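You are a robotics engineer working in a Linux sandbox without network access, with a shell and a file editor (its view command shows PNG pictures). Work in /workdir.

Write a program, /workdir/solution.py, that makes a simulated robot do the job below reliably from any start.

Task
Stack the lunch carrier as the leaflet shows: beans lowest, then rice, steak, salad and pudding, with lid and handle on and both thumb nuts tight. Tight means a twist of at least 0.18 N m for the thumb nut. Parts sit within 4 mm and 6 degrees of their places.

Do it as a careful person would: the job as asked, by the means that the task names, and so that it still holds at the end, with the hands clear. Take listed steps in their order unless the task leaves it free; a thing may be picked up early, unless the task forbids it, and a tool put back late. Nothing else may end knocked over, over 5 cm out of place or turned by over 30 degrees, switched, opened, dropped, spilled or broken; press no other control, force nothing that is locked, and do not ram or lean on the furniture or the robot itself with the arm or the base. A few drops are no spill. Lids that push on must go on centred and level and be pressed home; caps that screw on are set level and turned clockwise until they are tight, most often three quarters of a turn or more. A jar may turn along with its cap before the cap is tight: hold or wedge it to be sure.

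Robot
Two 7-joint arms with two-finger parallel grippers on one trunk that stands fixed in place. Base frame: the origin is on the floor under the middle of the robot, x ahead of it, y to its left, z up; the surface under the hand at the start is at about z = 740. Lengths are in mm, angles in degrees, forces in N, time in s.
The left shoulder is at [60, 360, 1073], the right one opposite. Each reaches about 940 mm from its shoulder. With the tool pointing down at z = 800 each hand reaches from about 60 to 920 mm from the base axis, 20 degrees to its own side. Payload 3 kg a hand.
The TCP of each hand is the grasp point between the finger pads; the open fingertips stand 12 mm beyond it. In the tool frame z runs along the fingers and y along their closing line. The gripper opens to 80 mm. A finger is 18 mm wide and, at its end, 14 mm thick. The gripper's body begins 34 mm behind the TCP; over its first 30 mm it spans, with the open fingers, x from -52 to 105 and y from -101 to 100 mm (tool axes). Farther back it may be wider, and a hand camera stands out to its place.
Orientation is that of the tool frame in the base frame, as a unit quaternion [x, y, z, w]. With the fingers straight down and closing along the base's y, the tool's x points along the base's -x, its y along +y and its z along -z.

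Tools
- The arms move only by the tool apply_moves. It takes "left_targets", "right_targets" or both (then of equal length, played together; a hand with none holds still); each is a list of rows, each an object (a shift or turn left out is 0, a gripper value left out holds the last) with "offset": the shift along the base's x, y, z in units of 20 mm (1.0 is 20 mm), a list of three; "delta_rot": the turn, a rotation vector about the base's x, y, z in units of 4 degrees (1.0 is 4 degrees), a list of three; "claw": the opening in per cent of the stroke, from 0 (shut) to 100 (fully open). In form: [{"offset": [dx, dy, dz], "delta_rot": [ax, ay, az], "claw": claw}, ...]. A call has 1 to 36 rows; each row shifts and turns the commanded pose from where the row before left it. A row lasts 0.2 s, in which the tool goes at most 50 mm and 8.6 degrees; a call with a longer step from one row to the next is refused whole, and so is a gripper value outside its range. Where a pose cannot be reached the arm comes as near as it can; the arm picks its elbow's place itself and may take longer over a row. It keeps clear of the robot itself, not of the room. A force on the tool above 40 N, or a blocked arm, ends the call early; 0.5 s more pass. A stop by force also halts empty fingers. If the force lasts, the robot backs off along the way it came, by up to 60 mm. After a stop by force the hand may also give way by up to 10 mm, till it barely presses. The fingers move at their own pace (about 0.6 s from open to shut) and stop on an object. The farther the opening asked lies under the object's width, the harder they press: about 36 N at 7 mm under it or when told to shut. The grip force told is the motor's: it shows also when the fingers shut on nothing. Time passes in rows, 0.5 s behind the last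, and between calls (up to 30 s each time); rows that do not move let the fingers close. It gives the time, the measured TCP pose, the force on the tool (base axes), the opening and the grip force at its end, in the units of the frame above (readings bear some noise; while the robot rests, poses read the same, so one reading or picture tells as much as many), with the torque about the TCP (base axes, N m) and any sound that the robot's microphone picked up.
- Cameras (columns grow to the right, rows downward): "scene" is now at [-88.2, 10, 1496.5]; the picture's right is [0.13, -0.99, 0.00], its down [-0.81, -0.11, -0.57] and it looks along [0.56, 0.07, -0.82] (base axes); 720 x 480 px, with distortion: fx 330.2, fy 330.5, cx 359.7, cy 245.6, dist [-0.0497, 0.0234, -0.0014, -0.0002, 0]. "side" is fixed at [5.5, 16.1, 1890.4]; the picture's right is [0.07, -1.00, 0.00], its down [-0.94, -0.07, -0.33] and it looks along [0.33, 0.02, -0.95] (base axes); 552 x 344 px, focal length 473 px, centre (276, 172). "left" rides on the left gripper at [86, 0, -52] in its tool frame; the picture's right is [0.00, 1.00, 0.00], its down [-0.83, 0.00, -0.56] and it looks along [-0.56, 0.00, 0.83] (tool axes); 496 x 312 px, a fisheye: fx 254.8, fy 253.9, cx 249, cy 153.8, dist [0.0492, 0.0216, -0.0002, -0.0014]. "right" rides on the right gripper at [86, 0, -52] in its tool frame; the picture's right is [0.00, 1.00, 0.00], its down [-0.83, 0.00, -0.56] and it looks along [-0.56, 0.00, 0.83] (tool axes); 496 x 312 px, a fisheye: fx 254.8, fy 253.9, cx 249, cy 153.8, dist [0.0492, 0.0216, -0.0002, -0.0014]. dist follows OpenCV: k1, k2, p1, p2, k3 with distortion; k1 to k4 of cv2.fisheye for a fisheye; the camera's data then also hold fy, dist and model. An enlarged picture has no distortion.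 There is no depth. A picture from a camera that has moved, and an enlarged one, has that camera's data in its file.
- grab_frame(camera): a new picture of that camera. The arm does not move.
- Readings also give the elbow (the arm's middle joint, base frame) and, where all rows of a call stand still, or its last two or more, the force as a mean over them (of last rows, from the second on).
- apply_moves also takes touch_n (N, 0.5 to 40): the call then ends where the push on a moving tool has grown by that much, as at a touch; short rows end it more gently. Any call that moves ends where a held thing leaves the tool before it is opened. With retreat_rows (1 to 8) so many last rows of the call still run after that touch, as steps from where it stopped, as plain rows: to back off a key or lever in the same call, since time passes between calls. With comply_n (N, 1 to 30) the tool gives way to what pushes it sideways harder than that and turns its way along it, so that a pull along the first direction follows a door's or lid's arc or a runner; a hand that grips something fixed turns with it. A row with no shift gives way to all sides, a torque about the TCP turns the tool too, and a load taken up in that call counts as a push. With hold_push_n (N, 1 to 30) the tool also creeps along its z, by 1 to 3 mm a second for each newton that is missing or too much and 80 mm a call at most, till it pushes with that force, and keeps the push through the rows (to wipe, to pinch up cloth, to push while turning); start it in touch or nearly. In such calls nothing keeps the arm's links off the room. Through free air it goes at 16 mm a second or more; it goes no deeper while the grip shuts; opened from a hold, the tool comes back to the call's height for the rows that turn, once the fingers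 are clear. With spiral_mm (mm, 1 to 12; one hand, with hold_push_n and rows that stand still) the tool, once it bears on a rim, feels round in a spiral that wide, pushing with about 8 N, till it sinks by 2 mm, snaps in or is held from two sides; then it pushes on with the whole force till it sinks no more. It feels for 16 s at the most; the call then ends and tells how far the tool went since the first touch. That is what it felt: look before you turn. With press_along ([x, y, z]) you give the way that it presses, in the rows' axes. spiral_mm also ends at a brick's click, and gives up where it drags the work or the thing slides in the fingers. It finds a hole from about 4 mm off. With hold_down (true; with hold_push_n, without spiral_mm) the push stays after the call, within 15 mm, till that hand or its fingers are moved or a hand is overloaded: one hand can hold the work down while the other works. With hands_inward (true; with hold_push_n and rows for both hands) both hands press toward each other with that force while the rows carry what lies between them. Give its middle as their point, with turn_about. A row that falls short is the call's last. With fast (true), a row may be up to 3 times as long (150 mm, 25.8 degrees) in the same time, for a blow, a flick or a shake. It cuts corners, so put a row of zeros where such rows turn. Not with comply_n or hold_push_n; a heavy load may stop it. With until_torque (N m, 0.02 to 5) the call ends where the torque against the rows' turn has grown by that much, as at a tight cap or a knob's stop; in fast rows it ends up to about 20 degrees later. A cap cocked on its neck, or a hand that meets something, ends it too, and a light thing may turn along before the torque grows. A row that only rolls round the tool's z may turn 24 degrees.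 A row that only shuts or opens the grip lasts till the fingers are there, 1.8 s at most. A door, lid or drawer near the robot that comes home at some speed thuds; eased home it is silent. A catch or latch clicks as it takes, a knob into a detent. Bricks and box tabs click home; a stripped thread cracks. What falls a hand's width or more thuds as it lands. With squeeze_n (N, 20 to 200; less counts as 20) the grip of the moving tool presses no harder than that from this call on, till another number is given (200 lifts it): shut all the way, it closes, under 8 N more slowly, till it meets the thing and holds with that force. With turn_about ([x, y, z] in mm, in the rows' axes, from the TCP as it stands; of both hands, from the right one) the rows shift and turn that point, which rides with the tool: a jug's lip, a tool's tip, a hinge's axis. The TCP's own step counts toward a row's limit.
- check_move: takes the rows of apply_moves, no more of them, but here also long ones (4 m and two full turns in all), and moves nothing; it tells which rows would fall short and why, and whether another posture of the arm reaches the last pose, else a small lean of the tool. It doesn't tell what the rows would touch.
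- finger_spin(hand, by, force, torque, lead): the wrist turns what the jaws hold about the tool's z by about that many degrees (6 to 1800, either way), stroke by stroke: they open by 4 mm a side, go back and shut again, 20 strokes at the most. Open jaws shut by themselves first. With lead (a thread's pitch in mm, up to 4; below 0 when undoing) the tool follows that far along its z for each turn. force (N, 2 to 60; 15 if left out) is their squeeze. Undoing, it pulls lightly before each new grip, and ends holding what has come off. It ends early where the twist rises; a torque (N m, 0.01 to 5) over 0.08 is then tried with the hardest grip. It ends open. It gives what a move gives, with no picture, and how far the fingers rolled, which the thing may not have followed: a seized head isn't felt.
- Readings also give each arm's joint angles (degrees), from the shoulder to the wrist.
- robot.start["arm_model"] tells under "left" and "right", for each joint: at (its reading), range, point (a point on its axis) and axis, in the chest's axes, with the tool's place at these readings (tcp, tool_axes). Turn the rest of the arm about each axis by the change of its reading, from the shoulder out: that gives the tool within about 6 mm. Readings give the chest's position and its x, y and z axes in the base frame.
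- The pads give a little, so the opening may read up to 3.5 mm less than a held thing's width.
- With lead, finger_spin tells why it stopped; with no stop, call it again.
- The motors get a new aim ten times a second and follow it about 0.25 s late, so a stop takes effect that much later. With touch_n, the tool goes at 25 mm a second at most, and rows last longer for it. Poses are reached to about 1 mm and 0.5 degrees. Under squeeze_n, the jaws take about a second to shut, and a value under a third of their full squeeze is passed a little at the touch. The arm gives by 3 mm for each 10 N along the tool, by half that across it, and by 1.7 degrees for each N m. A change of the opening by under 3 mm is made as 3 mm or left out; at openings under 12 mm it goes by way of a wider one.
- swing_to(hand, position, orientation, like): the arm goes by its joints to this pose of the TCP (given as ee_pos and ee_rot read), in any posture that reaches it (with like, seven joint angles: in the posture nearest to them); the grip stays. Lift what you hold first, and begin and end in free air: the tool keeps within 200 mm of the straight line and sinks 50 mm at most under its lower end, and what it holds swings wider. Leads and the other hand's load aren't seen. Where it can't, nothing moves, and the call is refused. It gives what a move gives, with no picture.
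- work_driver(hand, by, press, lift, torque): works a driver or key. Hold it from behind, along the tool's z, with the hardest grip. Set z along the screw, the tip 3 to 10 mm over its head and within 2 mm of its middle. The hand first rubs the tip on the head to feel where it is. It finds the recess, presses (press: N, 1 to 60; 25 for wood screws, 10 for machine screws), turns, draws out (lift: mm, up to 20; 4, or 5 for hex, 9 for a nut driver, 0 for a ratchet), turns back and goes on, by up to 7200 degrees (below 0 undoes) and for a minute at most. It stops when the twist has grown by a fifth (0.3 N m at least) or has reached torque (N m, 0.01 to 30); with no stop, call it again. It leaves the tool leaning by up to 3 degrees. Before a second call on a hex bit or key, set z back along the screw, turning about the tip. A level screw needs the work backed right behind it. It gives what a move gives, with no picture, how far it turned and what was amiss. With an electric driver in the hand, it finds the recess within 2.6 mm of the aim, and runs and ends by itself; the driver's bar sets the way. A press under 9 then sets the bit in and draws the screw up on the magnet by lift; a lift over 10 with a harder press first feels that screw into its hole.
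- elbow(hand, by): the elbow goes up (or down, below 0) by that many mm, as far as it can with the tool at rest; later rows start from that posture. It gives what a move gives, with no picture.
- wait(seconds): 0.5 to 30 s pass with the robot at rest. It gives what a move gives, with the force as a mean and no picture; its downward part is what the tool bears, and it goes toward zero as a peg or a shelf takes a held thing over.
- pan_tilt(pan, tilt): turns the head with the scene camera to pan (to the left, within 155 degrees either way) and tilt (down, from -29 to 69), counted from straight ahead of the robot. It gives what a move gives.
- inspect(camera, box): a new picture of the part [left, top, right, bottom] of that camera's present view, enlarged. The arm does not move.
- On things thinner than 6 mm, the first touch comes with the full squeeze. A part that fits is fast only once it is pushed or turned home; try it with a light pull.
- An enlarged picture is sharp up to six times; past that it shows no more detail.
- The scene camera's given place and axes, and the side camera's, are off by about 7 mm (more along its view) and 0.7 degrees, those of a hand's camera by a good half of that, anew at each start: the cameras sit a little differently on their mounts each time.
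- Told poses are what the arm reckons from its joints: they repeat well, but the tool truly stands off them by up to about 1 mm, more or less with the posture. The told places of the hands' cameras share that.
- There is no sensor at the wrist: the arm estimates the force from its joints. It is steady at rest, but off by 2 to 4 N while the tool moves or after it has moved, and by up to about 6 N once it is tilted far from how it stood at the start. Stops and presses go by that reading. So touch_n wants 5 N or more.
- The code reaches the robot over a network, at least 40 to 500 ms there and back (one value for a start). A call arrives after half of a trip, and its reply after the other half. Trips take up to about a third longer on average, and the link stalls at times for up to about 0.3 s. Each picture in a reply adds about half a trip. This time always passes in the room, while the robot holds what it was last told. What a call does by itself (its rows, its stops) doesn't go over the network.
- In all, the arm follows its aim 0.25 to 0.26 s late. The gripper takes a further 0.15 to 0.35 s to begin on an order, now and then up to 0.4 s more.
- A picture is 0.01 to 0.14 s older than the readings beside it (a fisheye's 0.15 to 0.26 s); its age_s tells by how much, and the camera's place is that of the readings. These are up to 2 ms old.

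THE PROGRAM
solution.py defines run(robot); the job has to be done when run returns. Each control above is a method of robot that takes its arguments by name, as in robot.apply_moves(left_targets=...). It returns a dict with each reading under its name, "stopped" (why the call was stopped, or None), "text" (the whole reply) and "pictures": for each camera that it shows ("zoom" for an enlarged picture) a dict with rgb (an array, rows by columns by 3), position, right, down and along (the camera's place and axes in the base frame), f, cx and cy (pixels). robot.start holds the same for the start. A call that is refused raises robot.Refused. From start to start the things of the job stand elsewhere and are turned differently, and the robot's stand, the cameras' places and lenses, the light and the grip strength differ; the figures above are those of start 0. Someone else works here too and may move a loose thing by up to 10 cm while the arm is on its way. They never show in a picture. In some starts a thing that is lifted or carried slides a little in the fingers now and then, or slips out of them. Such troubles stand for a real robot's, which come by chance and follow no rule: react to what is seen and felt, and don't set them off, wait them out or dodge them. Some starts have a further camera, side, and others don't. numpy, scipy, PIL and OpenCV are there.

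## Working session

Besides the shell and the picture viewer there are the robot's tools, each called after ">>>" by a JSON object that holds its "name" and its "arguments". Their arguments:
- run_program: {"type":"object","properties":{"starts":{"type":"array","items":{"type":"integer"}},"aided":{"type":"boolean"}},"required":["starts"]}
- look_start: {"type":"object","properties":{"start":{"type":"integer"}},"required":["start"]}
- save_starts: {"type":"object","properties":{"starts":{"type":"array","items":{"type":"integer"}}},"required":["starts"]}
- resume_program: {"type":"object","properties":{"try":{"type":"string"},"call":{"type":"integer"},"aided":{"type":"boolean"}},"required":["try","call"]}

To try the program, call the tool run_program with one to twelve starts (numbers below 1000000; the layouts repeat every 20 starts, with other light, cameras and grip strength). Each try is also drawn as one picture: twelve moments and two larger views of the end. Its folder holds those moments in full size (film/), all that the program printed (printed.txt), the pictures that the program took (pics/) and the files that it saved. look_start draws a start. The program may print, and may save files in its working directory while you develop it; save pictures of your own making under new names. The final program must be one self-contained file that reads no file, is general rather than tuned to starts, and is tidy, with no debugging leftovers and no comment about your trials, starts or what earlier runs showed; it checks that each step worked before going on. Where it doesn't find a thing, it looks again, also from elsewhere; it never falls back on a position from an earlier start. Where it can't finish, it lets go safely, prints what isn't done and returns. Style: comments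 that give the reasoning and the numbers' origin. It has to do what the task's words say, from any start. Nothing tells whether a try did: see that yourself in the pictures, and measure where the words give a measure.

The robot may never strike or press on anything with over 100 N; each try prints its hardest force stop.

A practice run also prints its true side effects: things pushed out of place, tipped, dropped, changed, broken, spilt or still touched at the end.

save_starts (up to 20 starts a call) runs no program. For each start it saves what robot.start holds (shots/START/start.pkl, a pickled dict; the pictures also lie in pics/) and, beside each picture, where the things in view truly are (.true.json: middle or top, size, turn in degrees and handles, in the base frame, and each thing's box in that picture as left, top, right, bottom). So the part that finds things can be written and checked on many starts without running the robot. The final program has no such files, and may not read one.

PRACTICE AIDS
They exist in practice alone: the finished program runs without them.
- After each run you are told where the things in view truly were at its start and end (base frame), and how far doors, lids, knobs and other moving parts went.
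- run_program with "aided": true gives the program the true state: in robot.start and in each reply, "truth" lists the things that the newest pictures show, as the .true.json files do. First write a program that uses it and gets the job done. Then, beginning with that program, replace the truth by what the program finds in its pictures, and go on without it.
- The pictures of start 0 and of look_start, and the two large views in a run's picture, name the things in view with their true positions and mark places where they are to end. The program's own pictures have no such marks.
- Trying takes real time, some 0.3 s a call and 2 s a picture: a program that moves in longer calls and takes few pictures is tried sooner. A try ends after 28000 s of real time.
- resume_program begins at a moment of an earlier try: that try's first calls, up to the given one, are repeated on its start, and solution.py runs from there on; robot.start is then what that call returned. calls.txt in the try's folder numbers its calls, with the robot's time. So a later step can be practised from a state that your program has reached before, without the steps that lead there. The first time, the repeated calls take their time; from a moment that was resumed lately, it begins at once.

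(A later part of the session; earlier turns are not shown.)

```bash
cd /workdir && cat src/d_arm.py
```

```text
# --------------------------------------------------------------------------------------------
# The arms
# --------------------------------------------------------------------------------------------

TABLE = 740.0    # about; the hands' cameras measure it
# Link lengths, read off arm_model: upper arm, the elbow's jog off both axes, forearm, the
# wrist's offset from the tool's axis, and from there to the TCP.
UPPER, JOG, FORE, WRIST, HAND = 316.0, 82.5, 384.0, 88.0, 207.0
# From shoulder to wrist: 5 degrees short of the elbow's stop, and 10 mm short of full stretch.
SPAN = (242.0, 710.0)
# The told place of a hand's camera in the tool's frame.
LENS = rigid((86.4, 0, -51.9), (0, -34.2, 0)) @ rigid(turn=(0, 0, 90))
# Balls (x, y, z, radius) in the tool's frame that cover the gripper, its camera and the wrist.
HAND_BALLS = np.array(
    [(0, y, -66, 32) for y in range(-72, 73, 24)] + [(0, y, -48, 14) for y in (-88, 88)]
    + [(88, y, -59, 18) for y in (-6, 6)] + [(55, 0, -72, 22), (-38, 0, -58, 19), (-38, 0, -72, 19)]
    + [(0, 0, z, 47) for z in range(-130, -271, -35)], float)
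# Balls (back from the wrist, toward the robot's middle, radius) that cover the forearm.
FOREARM_BALLS = np.array([(0, 0, 55), (0, 70, 55), (70, 75, 45), (140, 55, 50), (200, 10, 60),
                          (260, 0, 62), (320, 0, 62)], float)


class Setback(Exception):
    """A step went wrong, in a way that a new look and a new try may mend."""


class Slip(Setback):
    """The held part has left the fingers."""


class Lost(Setback):
    """A thing is nowhere to be seen."""


class Link:
    """The robot's controls, with its newest readings."""

    def __init__(self, robot):
        self.robot, self.readings = robot, dict(robot.start)

    def call(self, control, **arguments):
        try:
            reply = getattr(self.robot, control)(**arguments)
        except self.robot.Refused as refusal:
            raise Setback(f"{control} was refused: {refusal}") from refusal
        self.readings.update(reply)
        return reply

    def zoom(self, camera, box):
        return self.call("inspect", camera=camera, box=[int(b) for b in box])["pictures"]["zoom"]


def gap(points, obstacles):
    """How far points lie outside the nearest of the obstacles, each a (shape, pose); 0 inside."""
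    least = np.full(np.shape(points)[:-1], np.inf)
    for shape, pose in obstacles:
        local = apply(inverse(pose), points)
        for low, high, is_round in shape.bulk:
            outside = np.maximum(np.maximum(low - local, local - high), 0)
            if is_round:
                radial = np.linalg.norm(local[..., :2] - (low + high)[:2] / 2, axis=-1)
                outside[..., 0], outside[..., 1] = np.maximum(radial - high[1], 0), 0
            least = np.minimum(least, np.linalg.norm(outside, axis=-1))
    return least


def tightness(margin, ample):
    """0 where a margin is ample, rising to 1 as it runs out, and inf beyond."""
    return np.where(margin < 0, np.inf, np.clip(1 - margin / ample, 0, 1) ** 2)


def hand_height(poses):
    """The height of the gripper's lowest point, fingers apart."""
    return (placed(poses, HAND_BALLS[:, :3])[..., 2] - HAND_BALLS[:, 3]).min(-1)


def fingertips_height(pose, opening):
    return apply(pose, list(itertools.product((9, -9), (opening / 2 + 14, -opening / 2 - 14), [12])))[:, 2].min()


class Arm:
    """One arm, always kept in the upright plane through its shoulder and its hand.

    Left to itself the elbow drifts, as the hand turns, into postures that sweep the forearm
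    over the table. So the arm travels by swings to known postures, and rows serve only for
    upright lines and short shifts, which keep the posture.
    """

    def __init__(self, link, name):
        self.link, self.name = link, name
        self.side = 1 if name == "left" else -1
        model = link.readings["arm_model"][name]
        self.shoulder = np.add(link.readings["chest position"], model["point"][0])
        self.ranges = np.array(model["range"])
        self.fisheye = link.robot.start["pictures"][name]
        self.mount = np.eye(4)    # the camera's true pose, in the frame of its told one
        self.trim = np.eye(4)     # the tool's pose by the last picture, in that of its told one
        self.held = None          # the pose of the held part in the tool's frame
        self.load = None          # the (thing, grip) that it holds, or held last

    def read(self, what):
        return self.link.readings[f"{self.name}_{what}"]

    @property
    def told(self):
        return rigid(self.read("ee_pos"), Rotation.from_quat(self.read("ee_rot")).as_rotvec(degrees=True))

    @property
    def pose(self):
        return self.told @ self.trim

    # ---- Postures ----

    def posture(self, poses):
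        """For tool poses: the joint angles, the wrist's place and the forearm's direction."""
        flange = poses[..., :3, 3] - HAND * poses[..., :3, 2] - self.shoulder
        out = unit(flange * (1, 1, 0))
        pitch = np.arctan2(dot(poses[..., :3, 2], out), -poses[..., 2, 2])
        ahead = dot(flange, out) - WRIST * np.cos(pitch)
        above = flange[..., 2] - WRIST * np.sin(pitch)
        span, upper, fore = np.hypot(ahead, above), math.hypot(UPPER, JOG), math.hypot(FORE, JOG)

        def corner(side, opposite):
            return np.arccos(np.clip((side ** 2 + span ** 2 - opposite ** 2) / (2 * side * span), -1, 1))

        rise = np.arctan2(above, ahead)
        upper_rise = rise + corner(upper, fore) + math.atan2(JOG, UPPER)
        fore_rise = rise - corner(fore, upper) - math.atan2(JOG, FORE)
        heading = np.arctan2(out[..., 1], out[..., 0])
        onward = np.cos(pitch)[..., None] * out + np.sin(pitch)[..., None] * UP
        roll = self.side * np.arctan2(dot(poses[..., :3, 0], np.cross(UP, out)), dot(poses[..., :3, 0], onward)) - np.pi
        joints = np.degrees(np.stack(
            [-self.side * heading, np.pi / 2 - upper_rise, 0 * span, upper_rise - fore_rise,
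             0 * span, fore_rise + np.pi / 2 - pitch, roll], -1))
        middle = self.ranges.mean(1)
        wrist = self.shoulder + ahead[..., None] * out + above[..., None] * UP
        forearm = np.cos(fore_rise)[..., None] * out + np.sin(fore_rise)[..., None] * UP
        return middle + wrap(joints - middle), wrist, forearm

    def within_reach(self, pose):
        """The pose, moved toward or away from the shoulder as far as the arm's span demands."""
        off = self.posture(pose)[1] - self.shoulder
        ahead = math.hypot(*off[:2])
        least, most = (math.sqrt(max(s ** 2 - off[2] ** 2, 0)) for s in (SPAN[0] + 3, SPAN[1] - 3))
        # With the wrist under 170 mm ahead of the shoulder, the hand would meet the upper arm.
        return shifted(pose, (np.clip(ahead, max(least, 170), most) - ahead) * unit(off * (1, 1, 0)))

    def strain(self, poses, obstacles, opening=None):
        """What speaks against each tool pose: 0 if nothing, up to 1 for each tight spot, or inf.

        obstacles are (shape, pose). The fingers count only if their opening is given.
        """
        joints, wrist, forearm = self.posture(poses)
        span = np.linalg.norm(wrist - self.shoulder, axis=-1)
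        slack = np.minimum(joints - self.ranges[:, 0], self.ranges[:, 1] - joints).min(-1)
        balls = HAND_BALLS if opening is None else np.vstack([HAND_BALLS] + [
            [(0, y * (opening / 2 + 7), 2, 9), (0, y * (opening / 2 + 12), -20, 13)] for y in (1, -1)])
        inward = -self.side * unit(np.cross(UP, (wrist - self.shoulder)))
        centres = np.concatenate([placed(poses, balls[:, :3]), wrist[:, None]
                                  - FOREARM_BALLS[:, :1] * forearm[:, None]
                                  + FOREARM_BALLS[:, 1:2] * inward[:, None]], 1)
        # The hand may lean out of the arm's plane by 30 degrees. The elbow makes up for that
        # in a way of its own, which moves the forearm by up to 75 mm.
        sideways = np.abs(dot(poses[:, :3, 2], inward))
        room = gap(centres, obstacles) - np.append(balls[:, 3], FOREARM_BALLS[:, 2])
        room[:, len(balls):] = np.minimum(
            room[:, len(balls):], centres[:, len(balls):, 2] - TABLE - FOREARM_BALLS[:, 2]) - 150 * sideways[:, None]
        # The robot itself keeps a hand about 160 mm from the other arm's shoulder.
        across = np.linalg.norm(centres[:, :len(balls), :2] - self.shoulder[:2] * (1, -1), axis=-1) - balls[:, 3]
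        return (tightness(room.min(1), 30) + tightness(slack - 3, 20) + tightness(span - SPAN[0], 40)
                + tightness(SPAN[1] - span, 50) + tightness(across.min(1) - 175, 100)
                + tightness(0.55 - sideways, 0.4))

    # ---- Moves ----

    def command(self, control, may_stop=False, **arguments):
        stopped = self.link.call(control, **arguments)["stopped"]
        if self.held is not None and (self.read("grip_width") < 2 or "left the tool" in (stopped or "")):
            thing = self.load[0]
            thing.pose, self.held = self.pose @ self.held, None
            raise Slip(f"the {thing.name} slipped out of the fingers")
        if stopped and not may_stop:
            raise Setback(f"the {self.name} arm was stopped: {stopped}")
        return bool(stopped)

    def rows(self, rows, may_stop=False, **options):
        """Play rows, in calls of 36 at the most. Returns whether they were stopped."""
        return any(self.command("apply_moves", may_stop, **{f"{self.name}_targets": rows[k:k + 36]}, **options)
                   for k in range(0, len(rows), 36))

    def glide(self, target, step=30.0, touch=None, bend=False):
        """Go straight to a pose, step mm a row; with bend, keep within reach on the way.

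        With touch (N) the move ends where it meets something, and returns whether it did.
        """
        start = self.pose
        shift, turn = step_between(start, target)
        count = math.ceil(max(np.linalg.norm(shift) / step, np.linalg.norm(turn) / 6, 1))
        way = [rigid(start[:3, 3] + t * shift, t * turn) @ shifted(start, -start[:3, 3])
               for t in np.arange(1, count + 1) / count]
        way = [start] + [self.within_reach(pose) if bend else pose for pose in way]
        steps = [step_between(a, b) for a, b in zip(way, way[1:])]
        # The last row stands still, so that a fisheye's late picture shows the hand at rest.
        rows = [dict(offset=(s / 20).tolist(), delta_rot=(t / 4).tolist()) for s, t in steps] + [{}]
        return self.rows(rows, True, touch_n=touch) if touch else self.rows(rows)

    def rise(self, z):
        if self.pose[2, 3] < z - 5:
            self.glide(raised(self.pose, z), bend=True)

    def arc(self, start, end, fineness=1):
        """The poses along a swing: heading, reach, height, roll and lean change evenly.

        A swing sags as the elbow opens or the hand leans; between these poses, 150 mm and
        25 degrees apart at the most, that is under 10 mm.
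        """
        def polar(pose):
            out, joints = pose[:3, 3] - self.shoulder, self.posture(pose)[0]
            yaw = self.side * (joints[6] - joints[0]) + 180
            lean = step_between(np.eye(4), inverse(pointing_down(*pose[:3, 3], yaw)) @ pose)[1]
            return np.array([math.degrees(math.atan2(out[1], out[0])), math.hypot(*out[:2]), pose[2, 3], yaw, *lean])

        stops = [polar(start), polar(end)]
        # Rolling at a strong lean would tilt the hand out of the arm's plane: it travels upright.
        if np.linalg.norm(stops[1][4:] - stops[0][4:]) > 25:
            stops[1:1] = [stop * (1, 1, 1, 1, 0, 0, 0) for stop in stops if np.linalg.norm(stop[4:]) > 12]
        way = stops[:1]
        for a, b in zip(stops, stops[1:]):
            legs = math.ceil(max(abs(b[1] - a[1]) / 150, np.linalg.norm(b[4:] - a[4:]) / 25, 1))
            way += list(np.linspace(a, b, fineness * legs + 1)[1:])
        return np.array([pointing_down(*apply(upright(*self.shoulder[:2], z, heading), (reach, 0, 0)), yaw)
                         @ rigid(turn=lean) for heading, reach, z, yaw, *lean in way])

    def swing(self, target):
        """Swing to a pose, in free air."""
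        for pose in self.arc(self.pose, self.within_reach(target))[1:]:
            pose = self.within_reach(pose)
            self.command("swing_to", hand=self.name, position=pose[:3, 3].tolist(),
                         orientation=Rotation.from_matrix(pose[:3, :3]).as_quat().tolist(),
                         like=self.posture(pose)[0].tolist())

    def around(self, heading, reach, z, roll=180):
        """A pose at a reach from the shoulder, heading degrees out to this arm's own side."""
        place = apply(upright(*self.shoulder[:2], z, self.side * heading), (reach, 0, 0))
        return pointing_down(*place, self.side * (heading + roll))

    def claw(self, opening):
        """Set the fingers' opening, in mm of their 80 mm stroke."""
        self.rows([{"claw": opening / 0.8}])

    def roll(self, angle, step):
        """Rows that turn the tool about its own z, by step degrees a row at the most."""
        count = math.ceil(abs(angle) / step)
        return [{"delta_rot": (self.told[:3, 2] * angle / count / 4).tolist()}] * count

    # ---- Pictures ----

    def view(self, box):
        picture = self.link.zoom(self.name, box)
        # The camera's told pose follows the tool more truly than the told TCP does.
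        tool = camera_pose(picture) @ inverse(LENS)
        self.trim = inverse(self.told) @ tool
        return View(picture, self.mount, tool, self.read("grip_width"))

    def pixels(self, points):
        """Where points lie in the fisheye's own picture."""
        seen = apply(inverse(self.pose @ LENS @ self.mount), points)
        angle = np.minimum(np.arctan2(np.hypot(*seen[:, :2].T), seen[:, 2]), 1.3)
        lens = self.fisheye
        radius = angle * np.polyval([*lens["dist"][::-1], 1], angle ** 2)
        return unit(seen[:, :2]) * radius[:, None] * (lens["f"], lens["fy"]) + (lens["cx"], lens["cy"])

    def look(self, points, margin):
        """An enlarged picture of the points, with a margin (mm) round them."""
        pixels = self.pixels(np.vstack([points + margin * k * axis for axis in np.eye(3)[:2] for k in (1, -1)]))
        size = np.array(self.fisheye["rgb"].shape[1::-1])
        low, high = np.clip([pixels.min(0), pixels.max(0)], 0, size)
        # Boxes under 110 px are enlarged over 4.5 times, which only blurs the edges.
        half = np.maximum(high - low, 110) / 2
        middle = np.clip((low + high) / 2, half, size - half)
        return self.view([*(middle - half), *(middle + half)])

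    def outline(self, shape, pose):
        """The points of a shape's edges, in the base frame."""
        eye = apply(inverse(pose) @ self.pose, LENS[:3, 3])
        return apply(pose, np.vstack([edge.points for edge in shape.edges(eye)]))
```

```bash
cd /workdir && cat src/e_scene.py src/f_plan.py
```

```text
# --------------------------------------------------------------------------------------------
# What stands where
# --------------------------------------------------------------------------------------------

HIGH = 330.0     # travel height of the TCP over the table: a held pan clears rods and leaflet by 25


class Thing:
    """Something on the table. pose is where it was last; known says whether it is still there."""

    def __init__(self, name, shape, seat=None):
        self.name, self.shape = name, shape
        self.seat = seat    # height of its underside in the finished carrier
        self.pose, self.known = None, False
        self.plan = None    # how it came onto the rods
        self.tries = []     # the (arm, grip) of each try to take it
        self.turns = 0.0    # of a nut: how far it has been run down


def parts():
    """The parts in the leaflet's order. Pans nest 4 mm deep, so they follow every 38 mm."""
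    pans = [("bean pan", (0.40, 0.20, -0.55), (1.13, 0.10, -1.00)),       # red
            ("rice pan", (0.00, -0.05, 0.65), (-0.40, -0.68, -0.70)),     # blue
            ("steak pan", (0.40, 0.24, -0.29), (0.18, 0.90, -0.25)),      # yellow
            ("salad pan", (-0.10, 0.70, 0.25), (-0.65, 0.43, -0.80)),     # green
            ("pudding pan", (0.59, 0.77, -0.33), (-0.02, -0.04, 0.20))]   # white
    return ([Thing(name, Pan(food, wall), 7 + 38 * k) for k, (name, food, wall) in enumerate(pans)]
            + [Thing("lid", Lid(), 195), Thing("handle", Handle(), 219)]
            + [Thing(f"{which} thumb nut", Nut(), 225) for which in ("first", "second")])


class Scene:
    """The arms and the things on the table, and the ways of finding those."""

    def __init__(self, robot):
        self.link = Link(robot)
        self.arms = [Arm(self.link, name) for name in ("left", "right")]
        self.table = TABLE
        self.stack, self.leaflet = Thing("frame", Stack()), Thing("leaflet", Leaflet())
        self.loose = parts()
        self.free_rods = [ROD, -ROD]
        self.ground = np.zeros((0, 2), np.float32)    # places where things stood: surely table
        self.bias = np.zeros(3)    # by how much the scene camera's places are off
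        self.working = None        # the arm that is over the table

    def things(self):
        return [self.stack, *self.loose, self.leaflet]

    def obstacles(self, but=None):
        return [(t.shape, t.pose) for t in self.things() if t.known and t is not but]

    def tall_things(self, but=None):
        return [(t.shape, t.pose) for t in (self.stack, self.leaflet) if t.known and t is not but]

    def at_turn_of(self, part):
        """The obstacles as they will be when a part's turn comes; the frame is the first."""
        turn = self.loose.index(part)
        layers = self.stack.shape.layers + [(p.shape, p.seat * UP) for p in self.loose[:turn]]
        later = [t for t in (*self.loose[turn + 1:], self.leaflet) if t.known]
        return [(Stack(layers), self.stack.pose)] + [(t.shape, t.pose) for t in later]

    def inland(self, points):
        """How far points lie inside the area that is surely table; below 0 outside it."""
        outline = cv2.convexHull(self.ground)
        return np.array([cv2.pointPolygonTest(outline, (float(x), float(y)), True) for x, y, _ in points])

    def stands(self, pose):
        """Whether a thing at this pose stands upright on the table."""
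        return tilt_of(pose) < 3 and pose[2, 3] < self.table + 4

    def settled(self, pose):
        """The pose, less its errors of height and tilt if it stands on the table."""
        return upright(*pose[:2, 3], self.table, yaw_of(pose)) if self.stands(pose) else pose

    # ---- Getting about ----

    def by_turns(self):
        """Both arms, first the one that is over the table."""
        return self.arms[::-1] if self.working is self.arms[1] else self.arms

    def park(self, arm):
        arm.rise(self.table + HIGH)
        arm.swing(arm.around(55, 400, self.table + 480))

    def travel(self, arm, pose):
        """Bring the hand high over a pose, with the other arm out of the way."""
        if self.working is not arm:
            self.park(self.arms[arm is self.arms[0]])
            self.working = arm
        arm.rise(self.table + HIGH)
        arm.swing(raised(pose, self.table + HIGH))

    # ---- Finding things ----

    def top_view(self):
        """The table by the scene camera. Arms raised straight ahead hide the least of it."""
        for arm in self.by_turns():
            arm.rise(self.table + HIGH)
            arm.swing(arm.around(0, 380, self.table + 560))
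        self.working = None
        self.link.call("pan_tilt", pan=0, tilt=52)
        boxes = [(x, y, x + 210, y + 140) for x in (45, 255, 465) for y in (100, 240)]
        views = [View(self.link.zoom("scene", box)) for box in boxes]
        for view in views:
            view.pose = shifted(view.pose, self.bias)
        return TopView(views, self.table)

    def survey(self):
        """Find all that stands upright on the table. What isn't seen may merely be hidden."""
        view = self.top_view()
        for _, thing, pose in best_first((score, thing, pose) for thing in self.things()
                                         for score, pose, _ in view.find(thing.shape) if score > 0.45):
            if not thing.known and all(apart(pose, place) > shape.core + thing.shape.core
                                       for shape, place in self.obstacles()):
                self.note(thing, pose)
        self.ground = np.float32([pose[:2, 3] for _, pose in self.obstacles(self.leaflet)])
        trace("surveyed", None, scene=self)

    def note(self, thing, pose):
        # The frame looks the same half a turn on, but its rods must keep their names.
        if thing is self.stack and thing.pose is not None and dot(pose[:3, 0], thing.pose[:3, 0]) < 0:
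            pose = turned(pose, 180)
        thing.pose, thing.known = pose, True

    def sightings(self, thing):
        """Places where a thing may lie, likeliest first. Further looks are taken only as needed."""
        shape, stack = thing.shape, self.stack
        on_top = [stack.pose[:3, 3] + (stack.shape.height - 5) * UP] if stack.known else []
        alike = [t.pose[:3, 3] for t in self.things() if t.known and type(t.shape) is type(shape)]

        def seen_in(view, rests):
            # The upright outline also marks a part that leans. The others mislead more easily.
            for rest in rests:
                yield from [place for score, _, place in view.find(shape, shape.lying(rest), on_top)
                            if score > (0.5 if any(rest) else 0.3)
                            and all(np.linalg.norm(place - other) > 1.5 * shape.core for other in alike)][:3]

        view = self.top_view()
        yield from seen_in(view, shape.rests[:1])
        last = np.array([500.0, 0, 0]) if thing.pose is None else shape.middle(thing.pose)
        if on_top and thing.pose is not None and gap(last, [(stack.shape, raised(stack.pose, last[2]))]) < 20:
            yield from (on_top[0], thing.pose[:3, 3])
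        yield np.append(last[:2], self.table)
        yield from seen_in(view, shape.rests[1:])
        # The carrier or an arm may hide it from the scene camera: the hands' cameras go looking.
        stations = grid(240, 240, 480, 0).reshape(-1, 3) + (540, 0, self.table)
        for station in sorted(stations, key=lambda place: np.linalg.norm(place - last)):
            for view in self.views_of(station, 170):
                yield from seen_in(TopView([view], self.table), shape.rests[:2])

    def examine(self, thing, place):
        """The pose of a thing that lies in any way near a place, or None."""
        shape = thing.shape
        place = np.append(place[:2], max(place[2], self.table + 18))
        views = self.views_of(place, np.ptp(shape.hull[:, 0]) / 2 + 9 * shape.step)
        fits = []
        for turns in (shape.rests, shape.leanings) if len(views) > 1 else ():
            if not any(fit.share() > 0.85 for fit in fits):
                # Another thing doesn't count, but a nut may lie round a rod.
                fits += [fit for turn in turns for fit in tumbled(shape, views, place, turn)
                         if gap(shape.middle(fit.pose) + (6, 0, 0), self.obstacles()) > 0]
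        fit = max(fits, key=Fit.evidence, default=None)
        trace("examined", self.working, part=thing, place=place, best=fit, views=views)
        # The right part in the right pose gives a share of 0.75 or more, anything else under 0.6.
        if fit is None or fit.share() < 0.62:
            return None
        if isinstance(shape, Pan):
            tops = [TopView([view], self.table) for view in views]
            pans = [part for part in parts() if isinstance(part.shape, Pan)]
            if min(pans, key=lambda pan: sum(np.sum(top.discord(pan.shape, fit.pose, np.zeros((1, 3))))
                                             for top in tops)).name != thing.name:
                return None
        return fit.pose

    def search(self, thing):
        """Find a thing that was moved, has fallen or is hidden, and see how it lies."""
        tried = []
        for place in self.sightings(thing):
            if all(np.linalg.norm(place - other) > 4 * thing.shape.step for other in tried):
                tried.append(place)
                pose = self.examine(thing, place)
                if pose is not None:
                    return self.note(thing, self.settled(pose))
        raise Lost(f"the {thing.name} can't be found")

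    def locate(self, arm, shape, guess, doubt, sigma=(5, 5, 1, 0.3, 0.3, 5)):
        """Fit a shape, up to doubt mm from a guess, in a picture by the hand's camera."""
        views = [arm.look(arm.outline(shape, guess), doubt)]
        turns = np.linspace(-0.3, 0.3, 11) * doubt if len(shape.yaws) > 1 else [0]
        guess = scan(shape, views, turns_of(guess, turns), max(1.0, doubt / 20), doubt)[0][1]
        return Fit(shape, views, guess, sigma, ROUGH, pivot=rigid(guess[:3, 3]))

    def viewpoints(self, arm, place):
        """Up to three high poses from which a hand's camera sees a place from different sides."""
        # The camera looks best about 23 degrees off the tool's axis.
        back = 0.42 * (self.table + HIGH - LENS[2, 3] - place[2]) - LENS[0, 3]
        poses = np.array([arm.within_reach(pointing_down(*place[:2], self.table + HIGH, yaw) @ rigid((back, 0, 0)))
                          for yaw in range(0, 360, 30)])
        eyes, (x, y, z) = (poses @ LENS)[:, :3, 3], (placed(inverse(poses), [place])[:, 0] - LENS[:3, 3]).T
        # The camera sees from straight below itself to its own fingers, 50 degrees on.
        good = (np.abs(np.degrees(np.arctan2(-x, z)) - 27) < 15) & (np.abs(y) < 0.5 * z)
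        good &= np.isfinite(arm.strain(poses, self.tall_things()))
        for shape, pose in self.tall_things():
            if gap(place, [(shape, pose)]) > 0:
                good &= ~hidden(apply(inverse(pose), eyes), apply(inverse(pose), place), shape.bulk)
        poses = sorted(poses[good], key=lambda pose: arm.posture(pose)[0][6])
        return [poses[k] for k in sorted({round(t * (len(poses) - 1)) for t in (0.1, 0.5, 0.9)} if poses else [])]

    def views_of(self, place, margin):
        """Pictures of a place from several sides, by the hand that has the best view of it."""
        arm, poses = max(((arm, self.viewpoints(arm, place)) for arm in self.by_turns()), key=lambda o: len(o[1]))
        views = []
        for pose in poses:
            self.travel(arm, pose)
            arm.claw(80)
            views.append(arm.look(np.array([place]), margin))
        return views

    def calibrate(self, arm):
        """Find how a hand's camera really sits, from views of the frame and of its own fingers.

        Turning the hand shows the camera's offset from the tool's axis, the rods' length shows
        its tilt, and the fingers its height.
        """
        stack, views = self.stack, []
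        arm.claw(80)
        fingers = Fingers(arm.read("grip_width"))
        for roll in (-75, 0, 75):
            over = pointing_down(*stack.pose[:2, 3], self.table + HIGH, 0)
            joints = arm.posture(over)[0]
            self.travel(arm, turned(over, arm.side * (roll - 45 - joints[6])))
            arm.glide(arm.within_reach(raised(arm.pose, self.table + TIP + 50)))
            views.append(arm.look(np.vstack([arm.outline(stack.shape, stack.pose), arm.outline(fingers, arm.pose)]), 25))
        # First the fingers alone, in the tool's frame: they give the camera's place to a millimetre.
        for view in views:
            view.pose = LENS
        seen = Fit(fingers, views, scan(fingers, views, [np.eye(4)], 0.9, 13, 13)[0][1], (3, 3, 3, 0, 0, 0), FINE)
        mount, sights = inverse(seen.pose @ LENS) @ LENS, []
        for view in views:
            view.pose = view.told @ mount
            guess = scan(stack.shape, [view], turns_of(stack.pose, range(-8, 9, 2)), 1.5, 45)[0][1]
            sights.append((view, Fit(stack.shape, [view], guess, (8, 8, 5, 1, 1, 4), ROUGH).pose))
        start = raised(upright(*np.mean([pose[:3, 3] for _, pose in sights], 0), yaw_of(sights[1][1])), self.table)

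        def cameras(x):
            return [inverse(view.told @ rigid(x[:3], x[3:6])) for view, _ in sights]

        def frame_seen(x):
            return [camera @ start @ rigid(x[6:9], (0, 0, x[9])) for camera in cameras(x)]

        def all_seen(x):
            return frame_seen(x) + [inverse(LENS @ rigid(x[:3], x[3:6]))] * len(sights)

        x, sigma = np.zeros(10), np.array([5, 5, 5, 0.5, 0.5, 0.5, 20, 20, 2, 5])
        x[:3] = mount[:3, 3]
        probes = ([Probes(stack.shape, view, pose).search(0.8) for view, pose in sights]
                  + [Probes(fingers, view, view.tool).search(0.8) for view in views])
        for _ in range(6):
            x = adjust(probes, all_seen, x, sigma)
        for reach in ROUGH[1:]:
            arm.mount, stack.pose = rigid(x[:3], x[3:6]), start @ rigid(x[6:9], (0, 0, x[9]))
            for view, _ in sights:
                view.pose = view.told @ arm.mount
            probes = ([Probes(stack.shape, view, stack.pose).search(reach) for view, _ in sights]
                      + [Probes(fingers, view, view.tool).search(reach) for view, _ in sights])
            x = adjust(probes, all_seen, x, sigma)
        shares = [float(p.hits().mean()) if len(p.points) else 0.0 for p in probes]
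        trace("calibrated", arm, x=x, shares=shares, probes=probes)
        if min(shares) < 0.6:
            raise Setback("the views of the frame don't agree")
        self.table = stack.pose[2, 3]


# --------------------------------------------------------------------------------------------
# Choosing hands, grips and ways
# --------------------------------------------------------------------------------------------

# goal is the part's pose in the frame's own frame.
Plan = collections.namedtuple("Plan", "strain arm grip goal")
NO_PLAN = Plan(np.inf, None, None, None)


class Planner:
    def __init__(self, scene):
        self.scene = scene

    def picking(self, arm, thing, grip, obstacles):
        """The strain of taking a thing by a grip, with the way down to it. A new try differs if it can."""
        tool = thing.pose @ grip.pose
        own = gap(placed(tool, HAND_BALLS[:, :3]), [(thing.shape, thing.pose)]) - HAND_BALLS[:, 3]
        lowest = min(hand_height(tool) - 2, fingertips_height(tool, grip.opening))
        if lean_of(tool) > 42 or lowest < self.scene.table + 1 or own.min() < 0:
            return np.inf
        near = tool @ rigid((0, 0, -45))
        way = [tool] + [arm.within_reach(shifted(near, z * UP)) for z in (0, 55, 125)]
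        tried = sum(0.15 + 0.5 * (g is grip) for a, g in thing.tries if a is arm)
        return arm.strain(np.array(way), obstacles, grip.opening).max() + lean_of(tool) / 20 + tried

    def goals(self, part, grip, rods):
        """The poses that the part may take on the frame."""
        if not isinstance(part.shape, Nut):
            return [upright(0, 0, part.seat, yaw) for yaw in (0, 180)]
        # The jaws close across the rods' line, clear of the handle's posts.
        return [upright(x, 0, part.seat, yaw - yaw_of(grip.pose)) for x in rods for yaw in (0, 180)]

    def threading(self, arm, part, grip, goal, frames, obstacles):
        """The strain of threading a part, for each of many poses of the frame."""
        way = [raised(goal, z) @ grip.pose for z in np.linspace(part.seat, TIP + 20, 4)]
        if isinstance(part.shape, Nut):
            way += [pointing_down(*goal[:2, 3], way[0][2, 3], yaw_of(way[0]) + a) for a in (-60, 60)]
        return np.max([arm.strain(frames @ tool, obstacles) for tool in way], 0)

    def plan(self, part):
        """The easiest way to bring a part straight onto the frame; its arm is None if there is none."""
        scene, best, obstacles = self.scene, NO_PLAN, self.scene.at_turn_of(part)
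        for arm, grip in itertools.product(scene.arms, part.shape.grips) if scene.stands(part.pose) else []:
            pick = self.picking(arm, part, grip, obstacles) + 0.05 * (arm is not scene.working)
            for goal in self.goals(part, grip, scene.free_rods) if pick < best.strain else []:
                first, last = (arm.posture(pose @ grip.pose)[0][6] for pose in (part.pose, scene.stack.pose @ goal))
                strain = pick + abs(last - first) / 2000 + self.threading(
                    arm, part, grip, goal, scene.stack.pose[None], scene.tall_things())[0]
                if strain < best.strain:
                    best = Plan(strain, arm, grip, goal)
        return best

    def threading_at_best(self, arms, part, rods, frames, obstacles):
        """The least strain with which one of the arms threads a part, for many poses of the frame."""
        grips = part.shape.grips[:3] if isinstance(part.shape, Nut) else part.shape.grips
        return np.min([self.threading(arm, part, grip, goal, frames, obstacles)
                       for arm in arms for grip in grips for goal in self.goals(part, grip, rods)], 0)

    def prospect(self, thing, places):
        """The strain still to come, if the thing is put at each of these places."""
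        scene, tall = self.scene, self.scene.tall_things(thing)
        if thing is scene.stack:
            pan, lid, handle, nut = scene.loose[0], *scene.loose[-4:-1]
            jobs = [(pan, []), (lid, []), (handle, []), (nut, [ROD]), (nut, [-ROD])]
            return np.max([self.threading_at_best(scene.arms, *job, places, tall) for job in jobs], 0)
        places = np.array([upright(*p[:2, 3], scene.table, yaw_of(p)) for p in places])
        grips = [grip for grip in thing.shape.grips if lean_of(grip.pose) < 1][:4]
        then = scene.at_turn_of(thing)
        return np.min([arm.strain(places @ grip.pose, then) + onward for arm in scene.arms for onward in
                       self.threading_at_best([arm], thing, scene.free_rods, scene.stack.pose[None], tall)
                       for grip in grips], 0)

    def misplaced(self):
        """The first thing that has to be moved while the frame is still empty and light, if any."""
        scene = self.scene
        if len(scene.stack.tries) < 3 and self.prospect(scene.stack, scene.stack.pose[None])[0] > 1.2:
            return scene.stack
        return next((part for part in scene.loose
                     if part.known and len(part.tries) < 4 and self.plan(part) is NO_PLAN), None)

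    # ---- Moving a thing on the table ----

    def stance(self, shape, held, opening):
        """The tool pose that sets a held part on the table as upright as the hand's bulk allows.

        The part's middle is then over the origin, and the fingers lean toward x.
        """
        up, back = held[:3, 2], -UP
        full = math.degrees(math.acos(np.clip(dot(up, back), -1, 1)))
        # A part that is quite upside down is turned over with the camera going up.
        axis = unit(np.cross(back, up if full < 150 else (1, 0, 0)))
        for lean in np.arange(min(full, 100), -2, -2):
            tool = pointing_down(0, 0, 0, 0) @ rigid(turn=-lean * axis)
            tool = turned(tool, -math.degrees(math.atan2(tool[1, 2], tool[0, 2])))
            hull = apply(tool @ held, shape.hull)
            lowest = min(hull[:, 2].min(), fingertips_height(tool, opening))
            tool = shifted(tool, (*-shape.middle(tool @ held)[:2], self.scene.table - lowest))
            if hand_height(tool) > self.scene.table + 3.5:
                break
        return tool

    def spot(self, arm, thing, held, opening):
        """Where to set a held thing down: (cost, tool pose). Near, roomy and easy to go on from."""
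        scene, stance = self.scene, self.stance(thing.shape, held, opening)
        others = scene.obstacles(thing)
        # A part that is let go at a tilt falls flat, and needs room for that.
        room = 6 + min(tilt_of(stance @ held), 60)
        spots = (grid(25, 600, 700, 0).reshape(-1, 3) + (600, 0, scene.table + 5))
        spots = spots[(scene.inland(spots) > 0) & (gap(spots, others) > thing.shape.core + room)]
        spots = spots[np.argsort(np.linalg.norm(spots - thing.pose[:3, 3], axis=1))][:240]
        headings = np.degrees(np.arctan2(*(spots - arm.shoulder)[:, 1::-1].T))
        tools = np.array([upright(x, y, 0, heading + a) @ stance for (x, y, _), heading in zip(spots, headings)
                          for a in range(0, 360, 30)]).reshape(-1, 4, 4)
        cost = (tightness(gap(placed(tools @ held, thing.shape.hull), others).min(1) - room, 50)
                + np.linalg.norm((tools @ held - thing.pose)[:, :2, 3], axis=1) / 400)
        for more in (lambda t: arm.strain(t, others, opening), lambda t: 2 * self.prospect(thing, t @ held)):
            tools, cost = tools[np.isfinite(cost)], cost[np.isfinite(cost)]
            if not len(tools):
                return np.inf, None
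            cost = cost + more(tools)
        return cost.min(), tools[cost.argmin()]

    def hold(self, thing):
        """The arm and the grip with which a thing is best moved to a spot, and set upright there."""
        options = []
        for arm, grip in itertools.product(self.scene.arms, thing.shape.holds):
            strain = self.picking(arm, thing, grip, self.scene.obstacles(thing))
            if strain < np.inf:
                held = inverse(grip.pose)
                tilt = tilt_of(self.stance(thing.shape, held, grip.opening) @ held)
                options.append((strain + (tilt / 22) ** 2, arm, grip))
        best = np.inf, None, None
        for arm in self.scene.arms:
            for cost, _, grip in sorted((o for o in options if o[1] is arm), key=lambda o: o[0])[:3]:
                if cost < best[0]:
                    cost += self.spot(arm, thing, inverse(grip.pose), grip.opening)[0]
                    best = min(best, (cost, arm, grip), key=lambda o: o[0])
        trace("hold", best[1], part=thing, cost=best[0], grip=best[2])
        if best[1] is None:
            raise Setback(f"neither hand can move the {thing.name}")
        return best[1:]

    # ---- Carrying ----

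    def lift(self, thing):
        """How far a thing is lifted to pass over the other loose parts, by 18 mm."""
        tops = [apply(t.pose, t.shape.hull)[:, 2].max() for t in self.scene.loose if t.known and t is not thing]
        return max([self.scene.table + 14, *tops]) - self.scene.table + 18

    def passable(self, arm, thing, way):
        """Whether the arm and the part in its hand get past everything on this way."""
        scene, others = self.scene, self.scene.obstacles(thing)
        hull = placed(way[1:] @ arm.held, thing.shape.hull)
        return (np.isfinite(arm.strain(way[1:], others)).all() and gap(hull, others).min() > 6
                and gap(hull, scene.tall_things(thing)).min() > 18 and hull[..., 2].min() > scene.table + 12)

    def exposure(self, arm, thing, way):
        """From 0 to 1 for each tool pose: how near to other things the held part would fall."""
        shadow = placed(way @ arm.held, thing.shape.hull) * (1, 1, 0) + (self.scene.table + 3) * UP
        near = np.clip(1 - gap(shadow, self.scene.obstacles(thing)).min(1) / 60, 0, 1)
        # What falls may bounce on by 100 mm and more, so the table's edges count too.
        return np.maximum(near, np.clip(0.75 - self.scene.inland((way @ arm.held)[:, :3, 3]) / 130, 0, 1))

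    def foot(self, arm, thing, target):
        """Where the held part rises on its way to a high pose, or None if right here.

        A careful carrier keeps it low as long as may be, and lifts it over bare table.
        """
        def length(way):
            return np.linalg.norm(np.diff((way @ arm.held)[:, :2, 3], axis=0), axis=1).sum()

        def risk(low, high):
            return (length(low) * (0.2 + self.exposure(arm, thing, low).mean())
                    + 600 * self.exposure(arm, thing, low[-1:])[0]
                    + 2 * length(high) * (0.5 + self.exposure(arm, thing, high).mean()))

        here = arm.pose
        best = risk(here[None], arm.arc(here, target, 8)), None
        for distance, angle in itertools.product((110, 145, 185, 230, 280), range(0, 360, 20)):
            foot = raised(shifted(target, upright(0, 0, 0, angle)[:3, 0] * distance), here[2, 3])
            low = arm.arc(here, foot, 10)
            up = np.array([arm.within_reach(raised(foot, z)) for z in np.linspace(foot[2, 3], target[2, 3], 5)])
            cost = risk(low, arm.arc(foot, target, 6))
            if cost < best[0] and self.passable(arm, thing, np.vstack([low, up])):
                best = cost, foot
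        return best[1]
```

```bash
cd /workdir && sed -n 1,260p src/g_job.py
```

```text
# --------------------------------------------------------------------------------------------
# The job
# --------------------------------------------------------------------------------------------

TOUCH = 10.0     # N; the force reading may swing by 4 N either way in motion
TIGHT = 0.18     # N m, as the task asks
THREAD = 6.0     # mm over its seat at which a nut takes the thread; the pitch is 1 mm
# Shifts along the tool's x and y by which a part that catches is tried again; holes catch from
# 1.3 mm off. A picture leaves most doubt along x, which is the camera's line of sight.
FEEL = [(0, 0), (-1.3, 0), (1.3, 0), (0, 1.3), (0, -1.3), (-2.6, 0), (2.6, 0)]
SWEEP = 60.0     # degrees to either side that the fingers can turn a nut and miss the handle's post


class Job:
    def __init__(self, robot):
        self.scene = Scene(robot)
        self.planner = Planner(self.scene)
        self.nuts = []          # the nuts that are on a rod
        self.prepared = False   # whether the cameras are calibrated
        self.cleared = False    # whether all things stand where they can be worked with
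        self.done = False
        self.failures = 0.0     # since the last part went on

    # ---- Picking up and putting down ----

    def pick(self, arm, thing, grip):
        scene = self.scene
        thing.tries.append((arm, grip))
        scene.travel(arm, thing.pose @ grip.pose)
        arm.claw(grip.opening)
        for height, doubt in ((85, 35), (0, 6)):
            arm.glide(shifted(thing.pose @ grip.pose @ rigid((0, 0, -45)), height * UP), bend=True)
            fit = scene.locate(arm, thing.shape, thing.pose, doubt)
            trace("located", arm, thing=thing, fit=fit)
            if fit.share() < 0.45:
                thing.known = False
                raise Setback(f"the {thing.name} is not where it was")
            thing.pose = scene.settled(fit.pose)
        # From here on the fingers may shift it.
        thing.known, tool = False, thing.pose @ grip.pose
        if arm.glide(tool, 5, TOUCH) or np.linalg.norm(step_between(arm.pose, tool)[0]) > 2.5:
            raise Setback(f"the fingers don't get to the {thing.name}")
        arm.claw(0)
        if abs(arm.read("grip_width") - grip.width) > 2.5:
            width = arm.read("grip_width")
            arm.claw(grip.opening)
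            raise Setback(f"the fingers shut to {width} mm on the {thing.name}")
        arm.held, arm.load = inverse(grip.pose), (thing, grip)
        arm.glide(shifted(arm.pose, self.planner.lift(thing) * UP), 15, bend=True)
        # It may have fallen over a rod.
        if gap(apply(thing.pose, thing.shape.hull), scene.tall_things(thing)).min() < 10:
            arm.rise(scene.table + HIGH)
        self.check_grip(arm)

    def check_grip(self, arm):
        """Measure how the part sits in the fingers; it may slide or swivel between the pads."""
        thing, grip = arm.load
        shape = thing.shape
        view = arm.look(arm.outline(shape, arm.pose @ arm.held), 8)
        # Whatever else it does, the jaws keep it centred along their closing line and square to it.
        shift, turn = step_between(np.eye(4), arm.held @ grip.pose)
        held = rigid(shift * (1, 0, 1), turn * (0, 1, 1)) @ inverse(grip.pose)
        rolls = range(-6, 7, 2) if len(shape.yaws) > 1 else [0]

        def fit_from(guess):
            return Fit(shape, [view], guess, (3, 0.7, 3, 1.2, 2, 3 * (len(rolls) > 1)), ROUGH, pivot=view.tool)

        fit = fit_from(view.tool @ held)
        if fit.share() < 0.72:
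            poses = [view.tool @ rigid(turn=(0, pitch, roll)) @ held
                     for pitch in range(-9, 10, 3) for roll in rolls]
            other = max((fit_from(pose) for _, pose in scan(shape, [view], poses, 1.2, 6, 7.2)[:3]), key=Fit.share)
            fit = other if other.share() > fit.share() + 0.05 else fit
        trace("held", arm, thing=thing, fit=fit, before=arm.held,
              slid=np.concatenate(step_between(np.eye(4), inverse(view.tool) @ fit.pose @ inverse(arm.held))))
        if fit.share() < 0.4:
            raise Setback(f"the {thing.name} has shifted in the fingers")
        arm.held = inverse(view.tool) @ fit.pose

    def carry_up(self, arm, target):
        """Bring the held part to a pose higher than all things."""
        foot = self.planner.foot(arm, arm.load[0], target)
        if foot is not None:
            arm.swing(foot)
        arm.glide(raised(arm.pose, target[2, 3]), 48, bend=True)
        arm.swing(target)

    def release(self, arm):
        thing, grip = arm.load
        if arm.held is not None:
            thing.pose, arm.held = arm.pose @ arm.held, None
        arm.claw(grip.opening)

    def set_down(self, arm):
        """Put the held part on a free spot, as upright as can be, and draw the hand back."""
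        scene, (thing, grip) = self.scene, arm.load
        tool = self.planner.spot(arm, thing, arm.held, grip.opening)[1]
        if tool is None:
            raise Setback(f"there is no room for the {thing.name}")
        trace("spot", arm, at=(tool @ arm.held)[:3, 3], lean=lean_of(tool), tilt=tilt_of(tool @ arm.held))
        over = shifted(tool, self.planner.lift(thing) * UP)
        if self.planner.passable(arm, thing, arm.arc(arm.pose, over, 10)):
            arm.swing(over)
        else:
            self.carry_up(arm, raised(tool, scene.table + HIGH))
            arm.glide(over, bend=True)
        arm.glide(shifted(tool, 8 * UP), 15)
        arm.glide(shifted(tool, -UP), 3, TOUCH)
        self.release(arm)
        # What was let go at a tilt has to be looked at again.
        thing.known, thing.pose = scene.stands(thing.pose), scene.settled(thing.pose)
        arm.glide(arm.pose @ rigid((0, 0, -45)), 15, bend=True)

    def move_aside(self, thing):
        """Move a thing to where it can be worked with."""
        arm, grip = self.planner.hold(thing)
        self.pick(arm, thing, grip)
        self.set_down(arm)

    # ---- Threading a part onto the rods ----

    def measure_rods(self, part, plan):
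        """Measure the rods from two sides, with the empty hand that will thread."""
        scene, stack, arm = self.scene, self.scene.stack, plan.arm

        def aside(y):
            over = stack.pose @ pointing_down(0, 0, TIP + 55, yaw_of(plan.goal @ plan.grip.pose))
            return arm.within_reach(over @ rigid((0, y, 0)))

        scene.travel(arm, aside(75))
        arm.claw(16)
        arm.glide(aside(75))
        fit = scene.locate(arm, stack.shape, stack.pose, 25)
        trace("stack", arm, thing=stack, fit=fit)
        if fit.share() < 0.45:
            stack.known = False
            raise Setback("the frame is not where it was")
        stack.pose = upright(*fit.pose[:2, 3], scene.table, yaw_of(fit.pose))
        low = max(TIP - 40, stack.shape.height + 3)
        tips = [Tips([x], low) for x in sorted(apply(plan.goal, part.shape.holes)[:, 0], reverse=True)]
        views = [[arm.look(arm.outline(tip, stack.pose), 8)] for tip in tips]
        arm.glide(aside(-75))
        places = []
        for tip, seen in zip(tips, views):
            seen.append(arm.look(arm.outline(tip, stack.pose), 8))
            fit = Fit(tip, seen, scan(tip, seen, [stack.pose], 0.4, 2.8)[0][1], (2, 2, 1, 0, 0, 0), FINE)
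            trace("rod", arm, thing=stack, fit=fit, off=(fit.pose - stack.pose)[:3, 3])
            if fit.share() < 0.45:
                raise Setback("a rod's tip can't be made out")
            places.append(apply(inverse(stack.pose) @ fit.pose, (0, 0, 0)))
        turn = math.degrees((places[0][1] - places[-1][1]) / (2 * ROD))
        stack.pose = stack.pose @ upright(*np.mean(places, 0), turn)
        trace("rods", arm, pose=stack.pose)

    def check_frame(self, arm):
        """Make sure, looking past the held part, that nobody has moved the frame meanwhile."""
        stack = self.scene.stack
        view = arm.look(arm.outline(stack.shape, stack.pose), 8)
        screens = [(arm.load[0].shape, view.tool @ arm.held)]
        fit = Fit(stack.shape, [view], stack.pose, (2, 2, 1, 0.3, 0.3, 1), ROUGH, screens)
        trace("frame", arm, thing=stack, fit=fit, n=len(fit.hits))
        if fit.share() < 0.45:
            stack.known = False
            raise Setback("the frame has been moved")

    def thread(self, arm, goal):
        """Lower the held part over the rods' tips, until they stand 9 mm in its holes."""
        stack, part = self.scene.stack, arm.load[0]
        holes = part.shape.holes
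        at_tips = stack.pose @ raised(goal, TIP - holes[0][2])

        def holding_at(z):
            return shifted(aim, z * UP) @ inverse(arm.held)

        def holes_off():
            self.check_grip(arm)
            return apply(arm.pose @ arm.held, holes) - apply(aim, holes)

        aim = at_tips
        self.carry_up(arm, holding_at(holes[0][2] + 22))
        arm.rows([{}])
        self.check_frame(arm)
        for shift in FEEL:
            aim = shifted(at_tips, arm.pose[:3, :2] @ shift * (1, 1, 0))
            arm.glide(holding_at(12))
            for _ in range(3):
                # A short move ends within 0.5 mm.
                miss = np.abs(holes_off()[:, :2]).max()
                trace("aligned", arm, miss=miss)
                if miss > 0.7:
                    arm.glide(holding_at(6))
                if miss < 2:
                    break
            arm.glide(holding_at(-9), 2.5, TOUCH)
            off = holes_off()
            trace("entered", arm, off=off, shift=shift)
            if off[:, 2].max() < -4 and np.abs(off[:, :2]).max() < 3.5:
                return
            arm.glide(shifted(arm.pose, 18 * UP))
        raise Setback(f"the {part.name} catches on a rod's tip")

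    def lower(self, arm, goal):
        """Slide the held part down the rods until it rests."""
        seat = shifted(self.scene.stack.pose @ goal, 0.5 * UP)
        # A pan's foot nests only if it is centred more closely than the rods hold it.
        for x, y in ((0, 0), (0, 0), (1, 0), (-1, 0), (0, 1), (0, -1), (1, 1), (-1, -1)):
            arm.glide(seat @ rigid((x, y, 0)) @ inverse(arm.held), 5, TOUCH)
            self.check_grip(arm)
            height = (arm.pose @ arm.held)[2, 3] - seat[2, 3]
            trace("lowered", arm, off=height)
            if height < 2.2:
                return
            arm.glide(shifted(arm.pose, 4 * UP))
        raise Setback(f"the {arm.load[0].name} sticks on the rods")

    def is_seated(self, arm, part, goal):
        seat = self.scene.stack.pose @ goal
        arm.glide(shifted(arm.pose, 40 * UP), bend=True)
        fit = self.scene.locate(arm, part.shape, seat, 5, (3, 3, 2, 1, 1, 3))
        shift = fit.pose[:3, 3] - seat[:3, 3]
        trace("seated", arm, thing=part, fit=fit, shift=shift)
        return fit.share() > 0.4 and np.abs(shift).max() < 3

    # ---- The thumb nuts ----

    def over_nut(self, nut, height, roll=0.0):
        """The tool's pose over a nut on its rod; without a roll, the jaws close across the handle."""
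        yaw = yaw_of(self.scene.stack.pose @ nut.plan.goal @ nut.plan.grip.pose)
        return pointing_down(*nut.pose[:2, 3], nut.pose[2, 3] + height, yaw + roll)

    def find_carrier(self, arm):
        """Measure the carrier from over a nut, with the fingers above it."""
        stack = self.scene.stack
        fit = self.scene.locate(arm, stack.shape, stack.pose, 40)
        trace("stack", arm, thing=stack, fit=fit)
        if fit.share() < 0.4:
            stack.known = False
            raise Setback("the carrier is not where it was")
        stack.pose = upright(*fit.pose[:2, 3], self.scene.table, yaw_of(fit.pose))

    def go_over(self, nut):
        """Bring the open fingers 50 mm over a nut on its rod, and measure the carrier."""
        scene, arm = self.scene, nut.plan.arm
        if scene.working is not arm or apart(arm.pose, nut.pose) > 20 or arm.pose[2, 3] < nut.pose[2, 3]:
            nut.pose = raised(scene.stack.pose @ nut.plan.goal, nut.pose[2, 3])
            scene.travel(arm, self.over_nut(nut, 0))
        arm.claw(36)
        arm.glide(raised(arm.pose, nut.pose[2, 3] + 65))
        arm.glide(self.over_nut(nut, 65))
        self.find_carrier(arm)
        nut.pose = raised(scene.stack.pose @ nut.plan.goal, nut.pose[2, 3])

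    def go_round(self, nut):
        """From over a nut, lower the open fingers to either side of it."""
        arm = nut.plan.arm
        arm.glide(self.over_nut(nut, 40, -SWEEP))
        fit = self.scene.locate(arm, nut.shape, nut.pose, 5, (3, 3, 1, 0.3, 0.3, 0))
        trace("round", arm, thing=nut, fit=fit)
```

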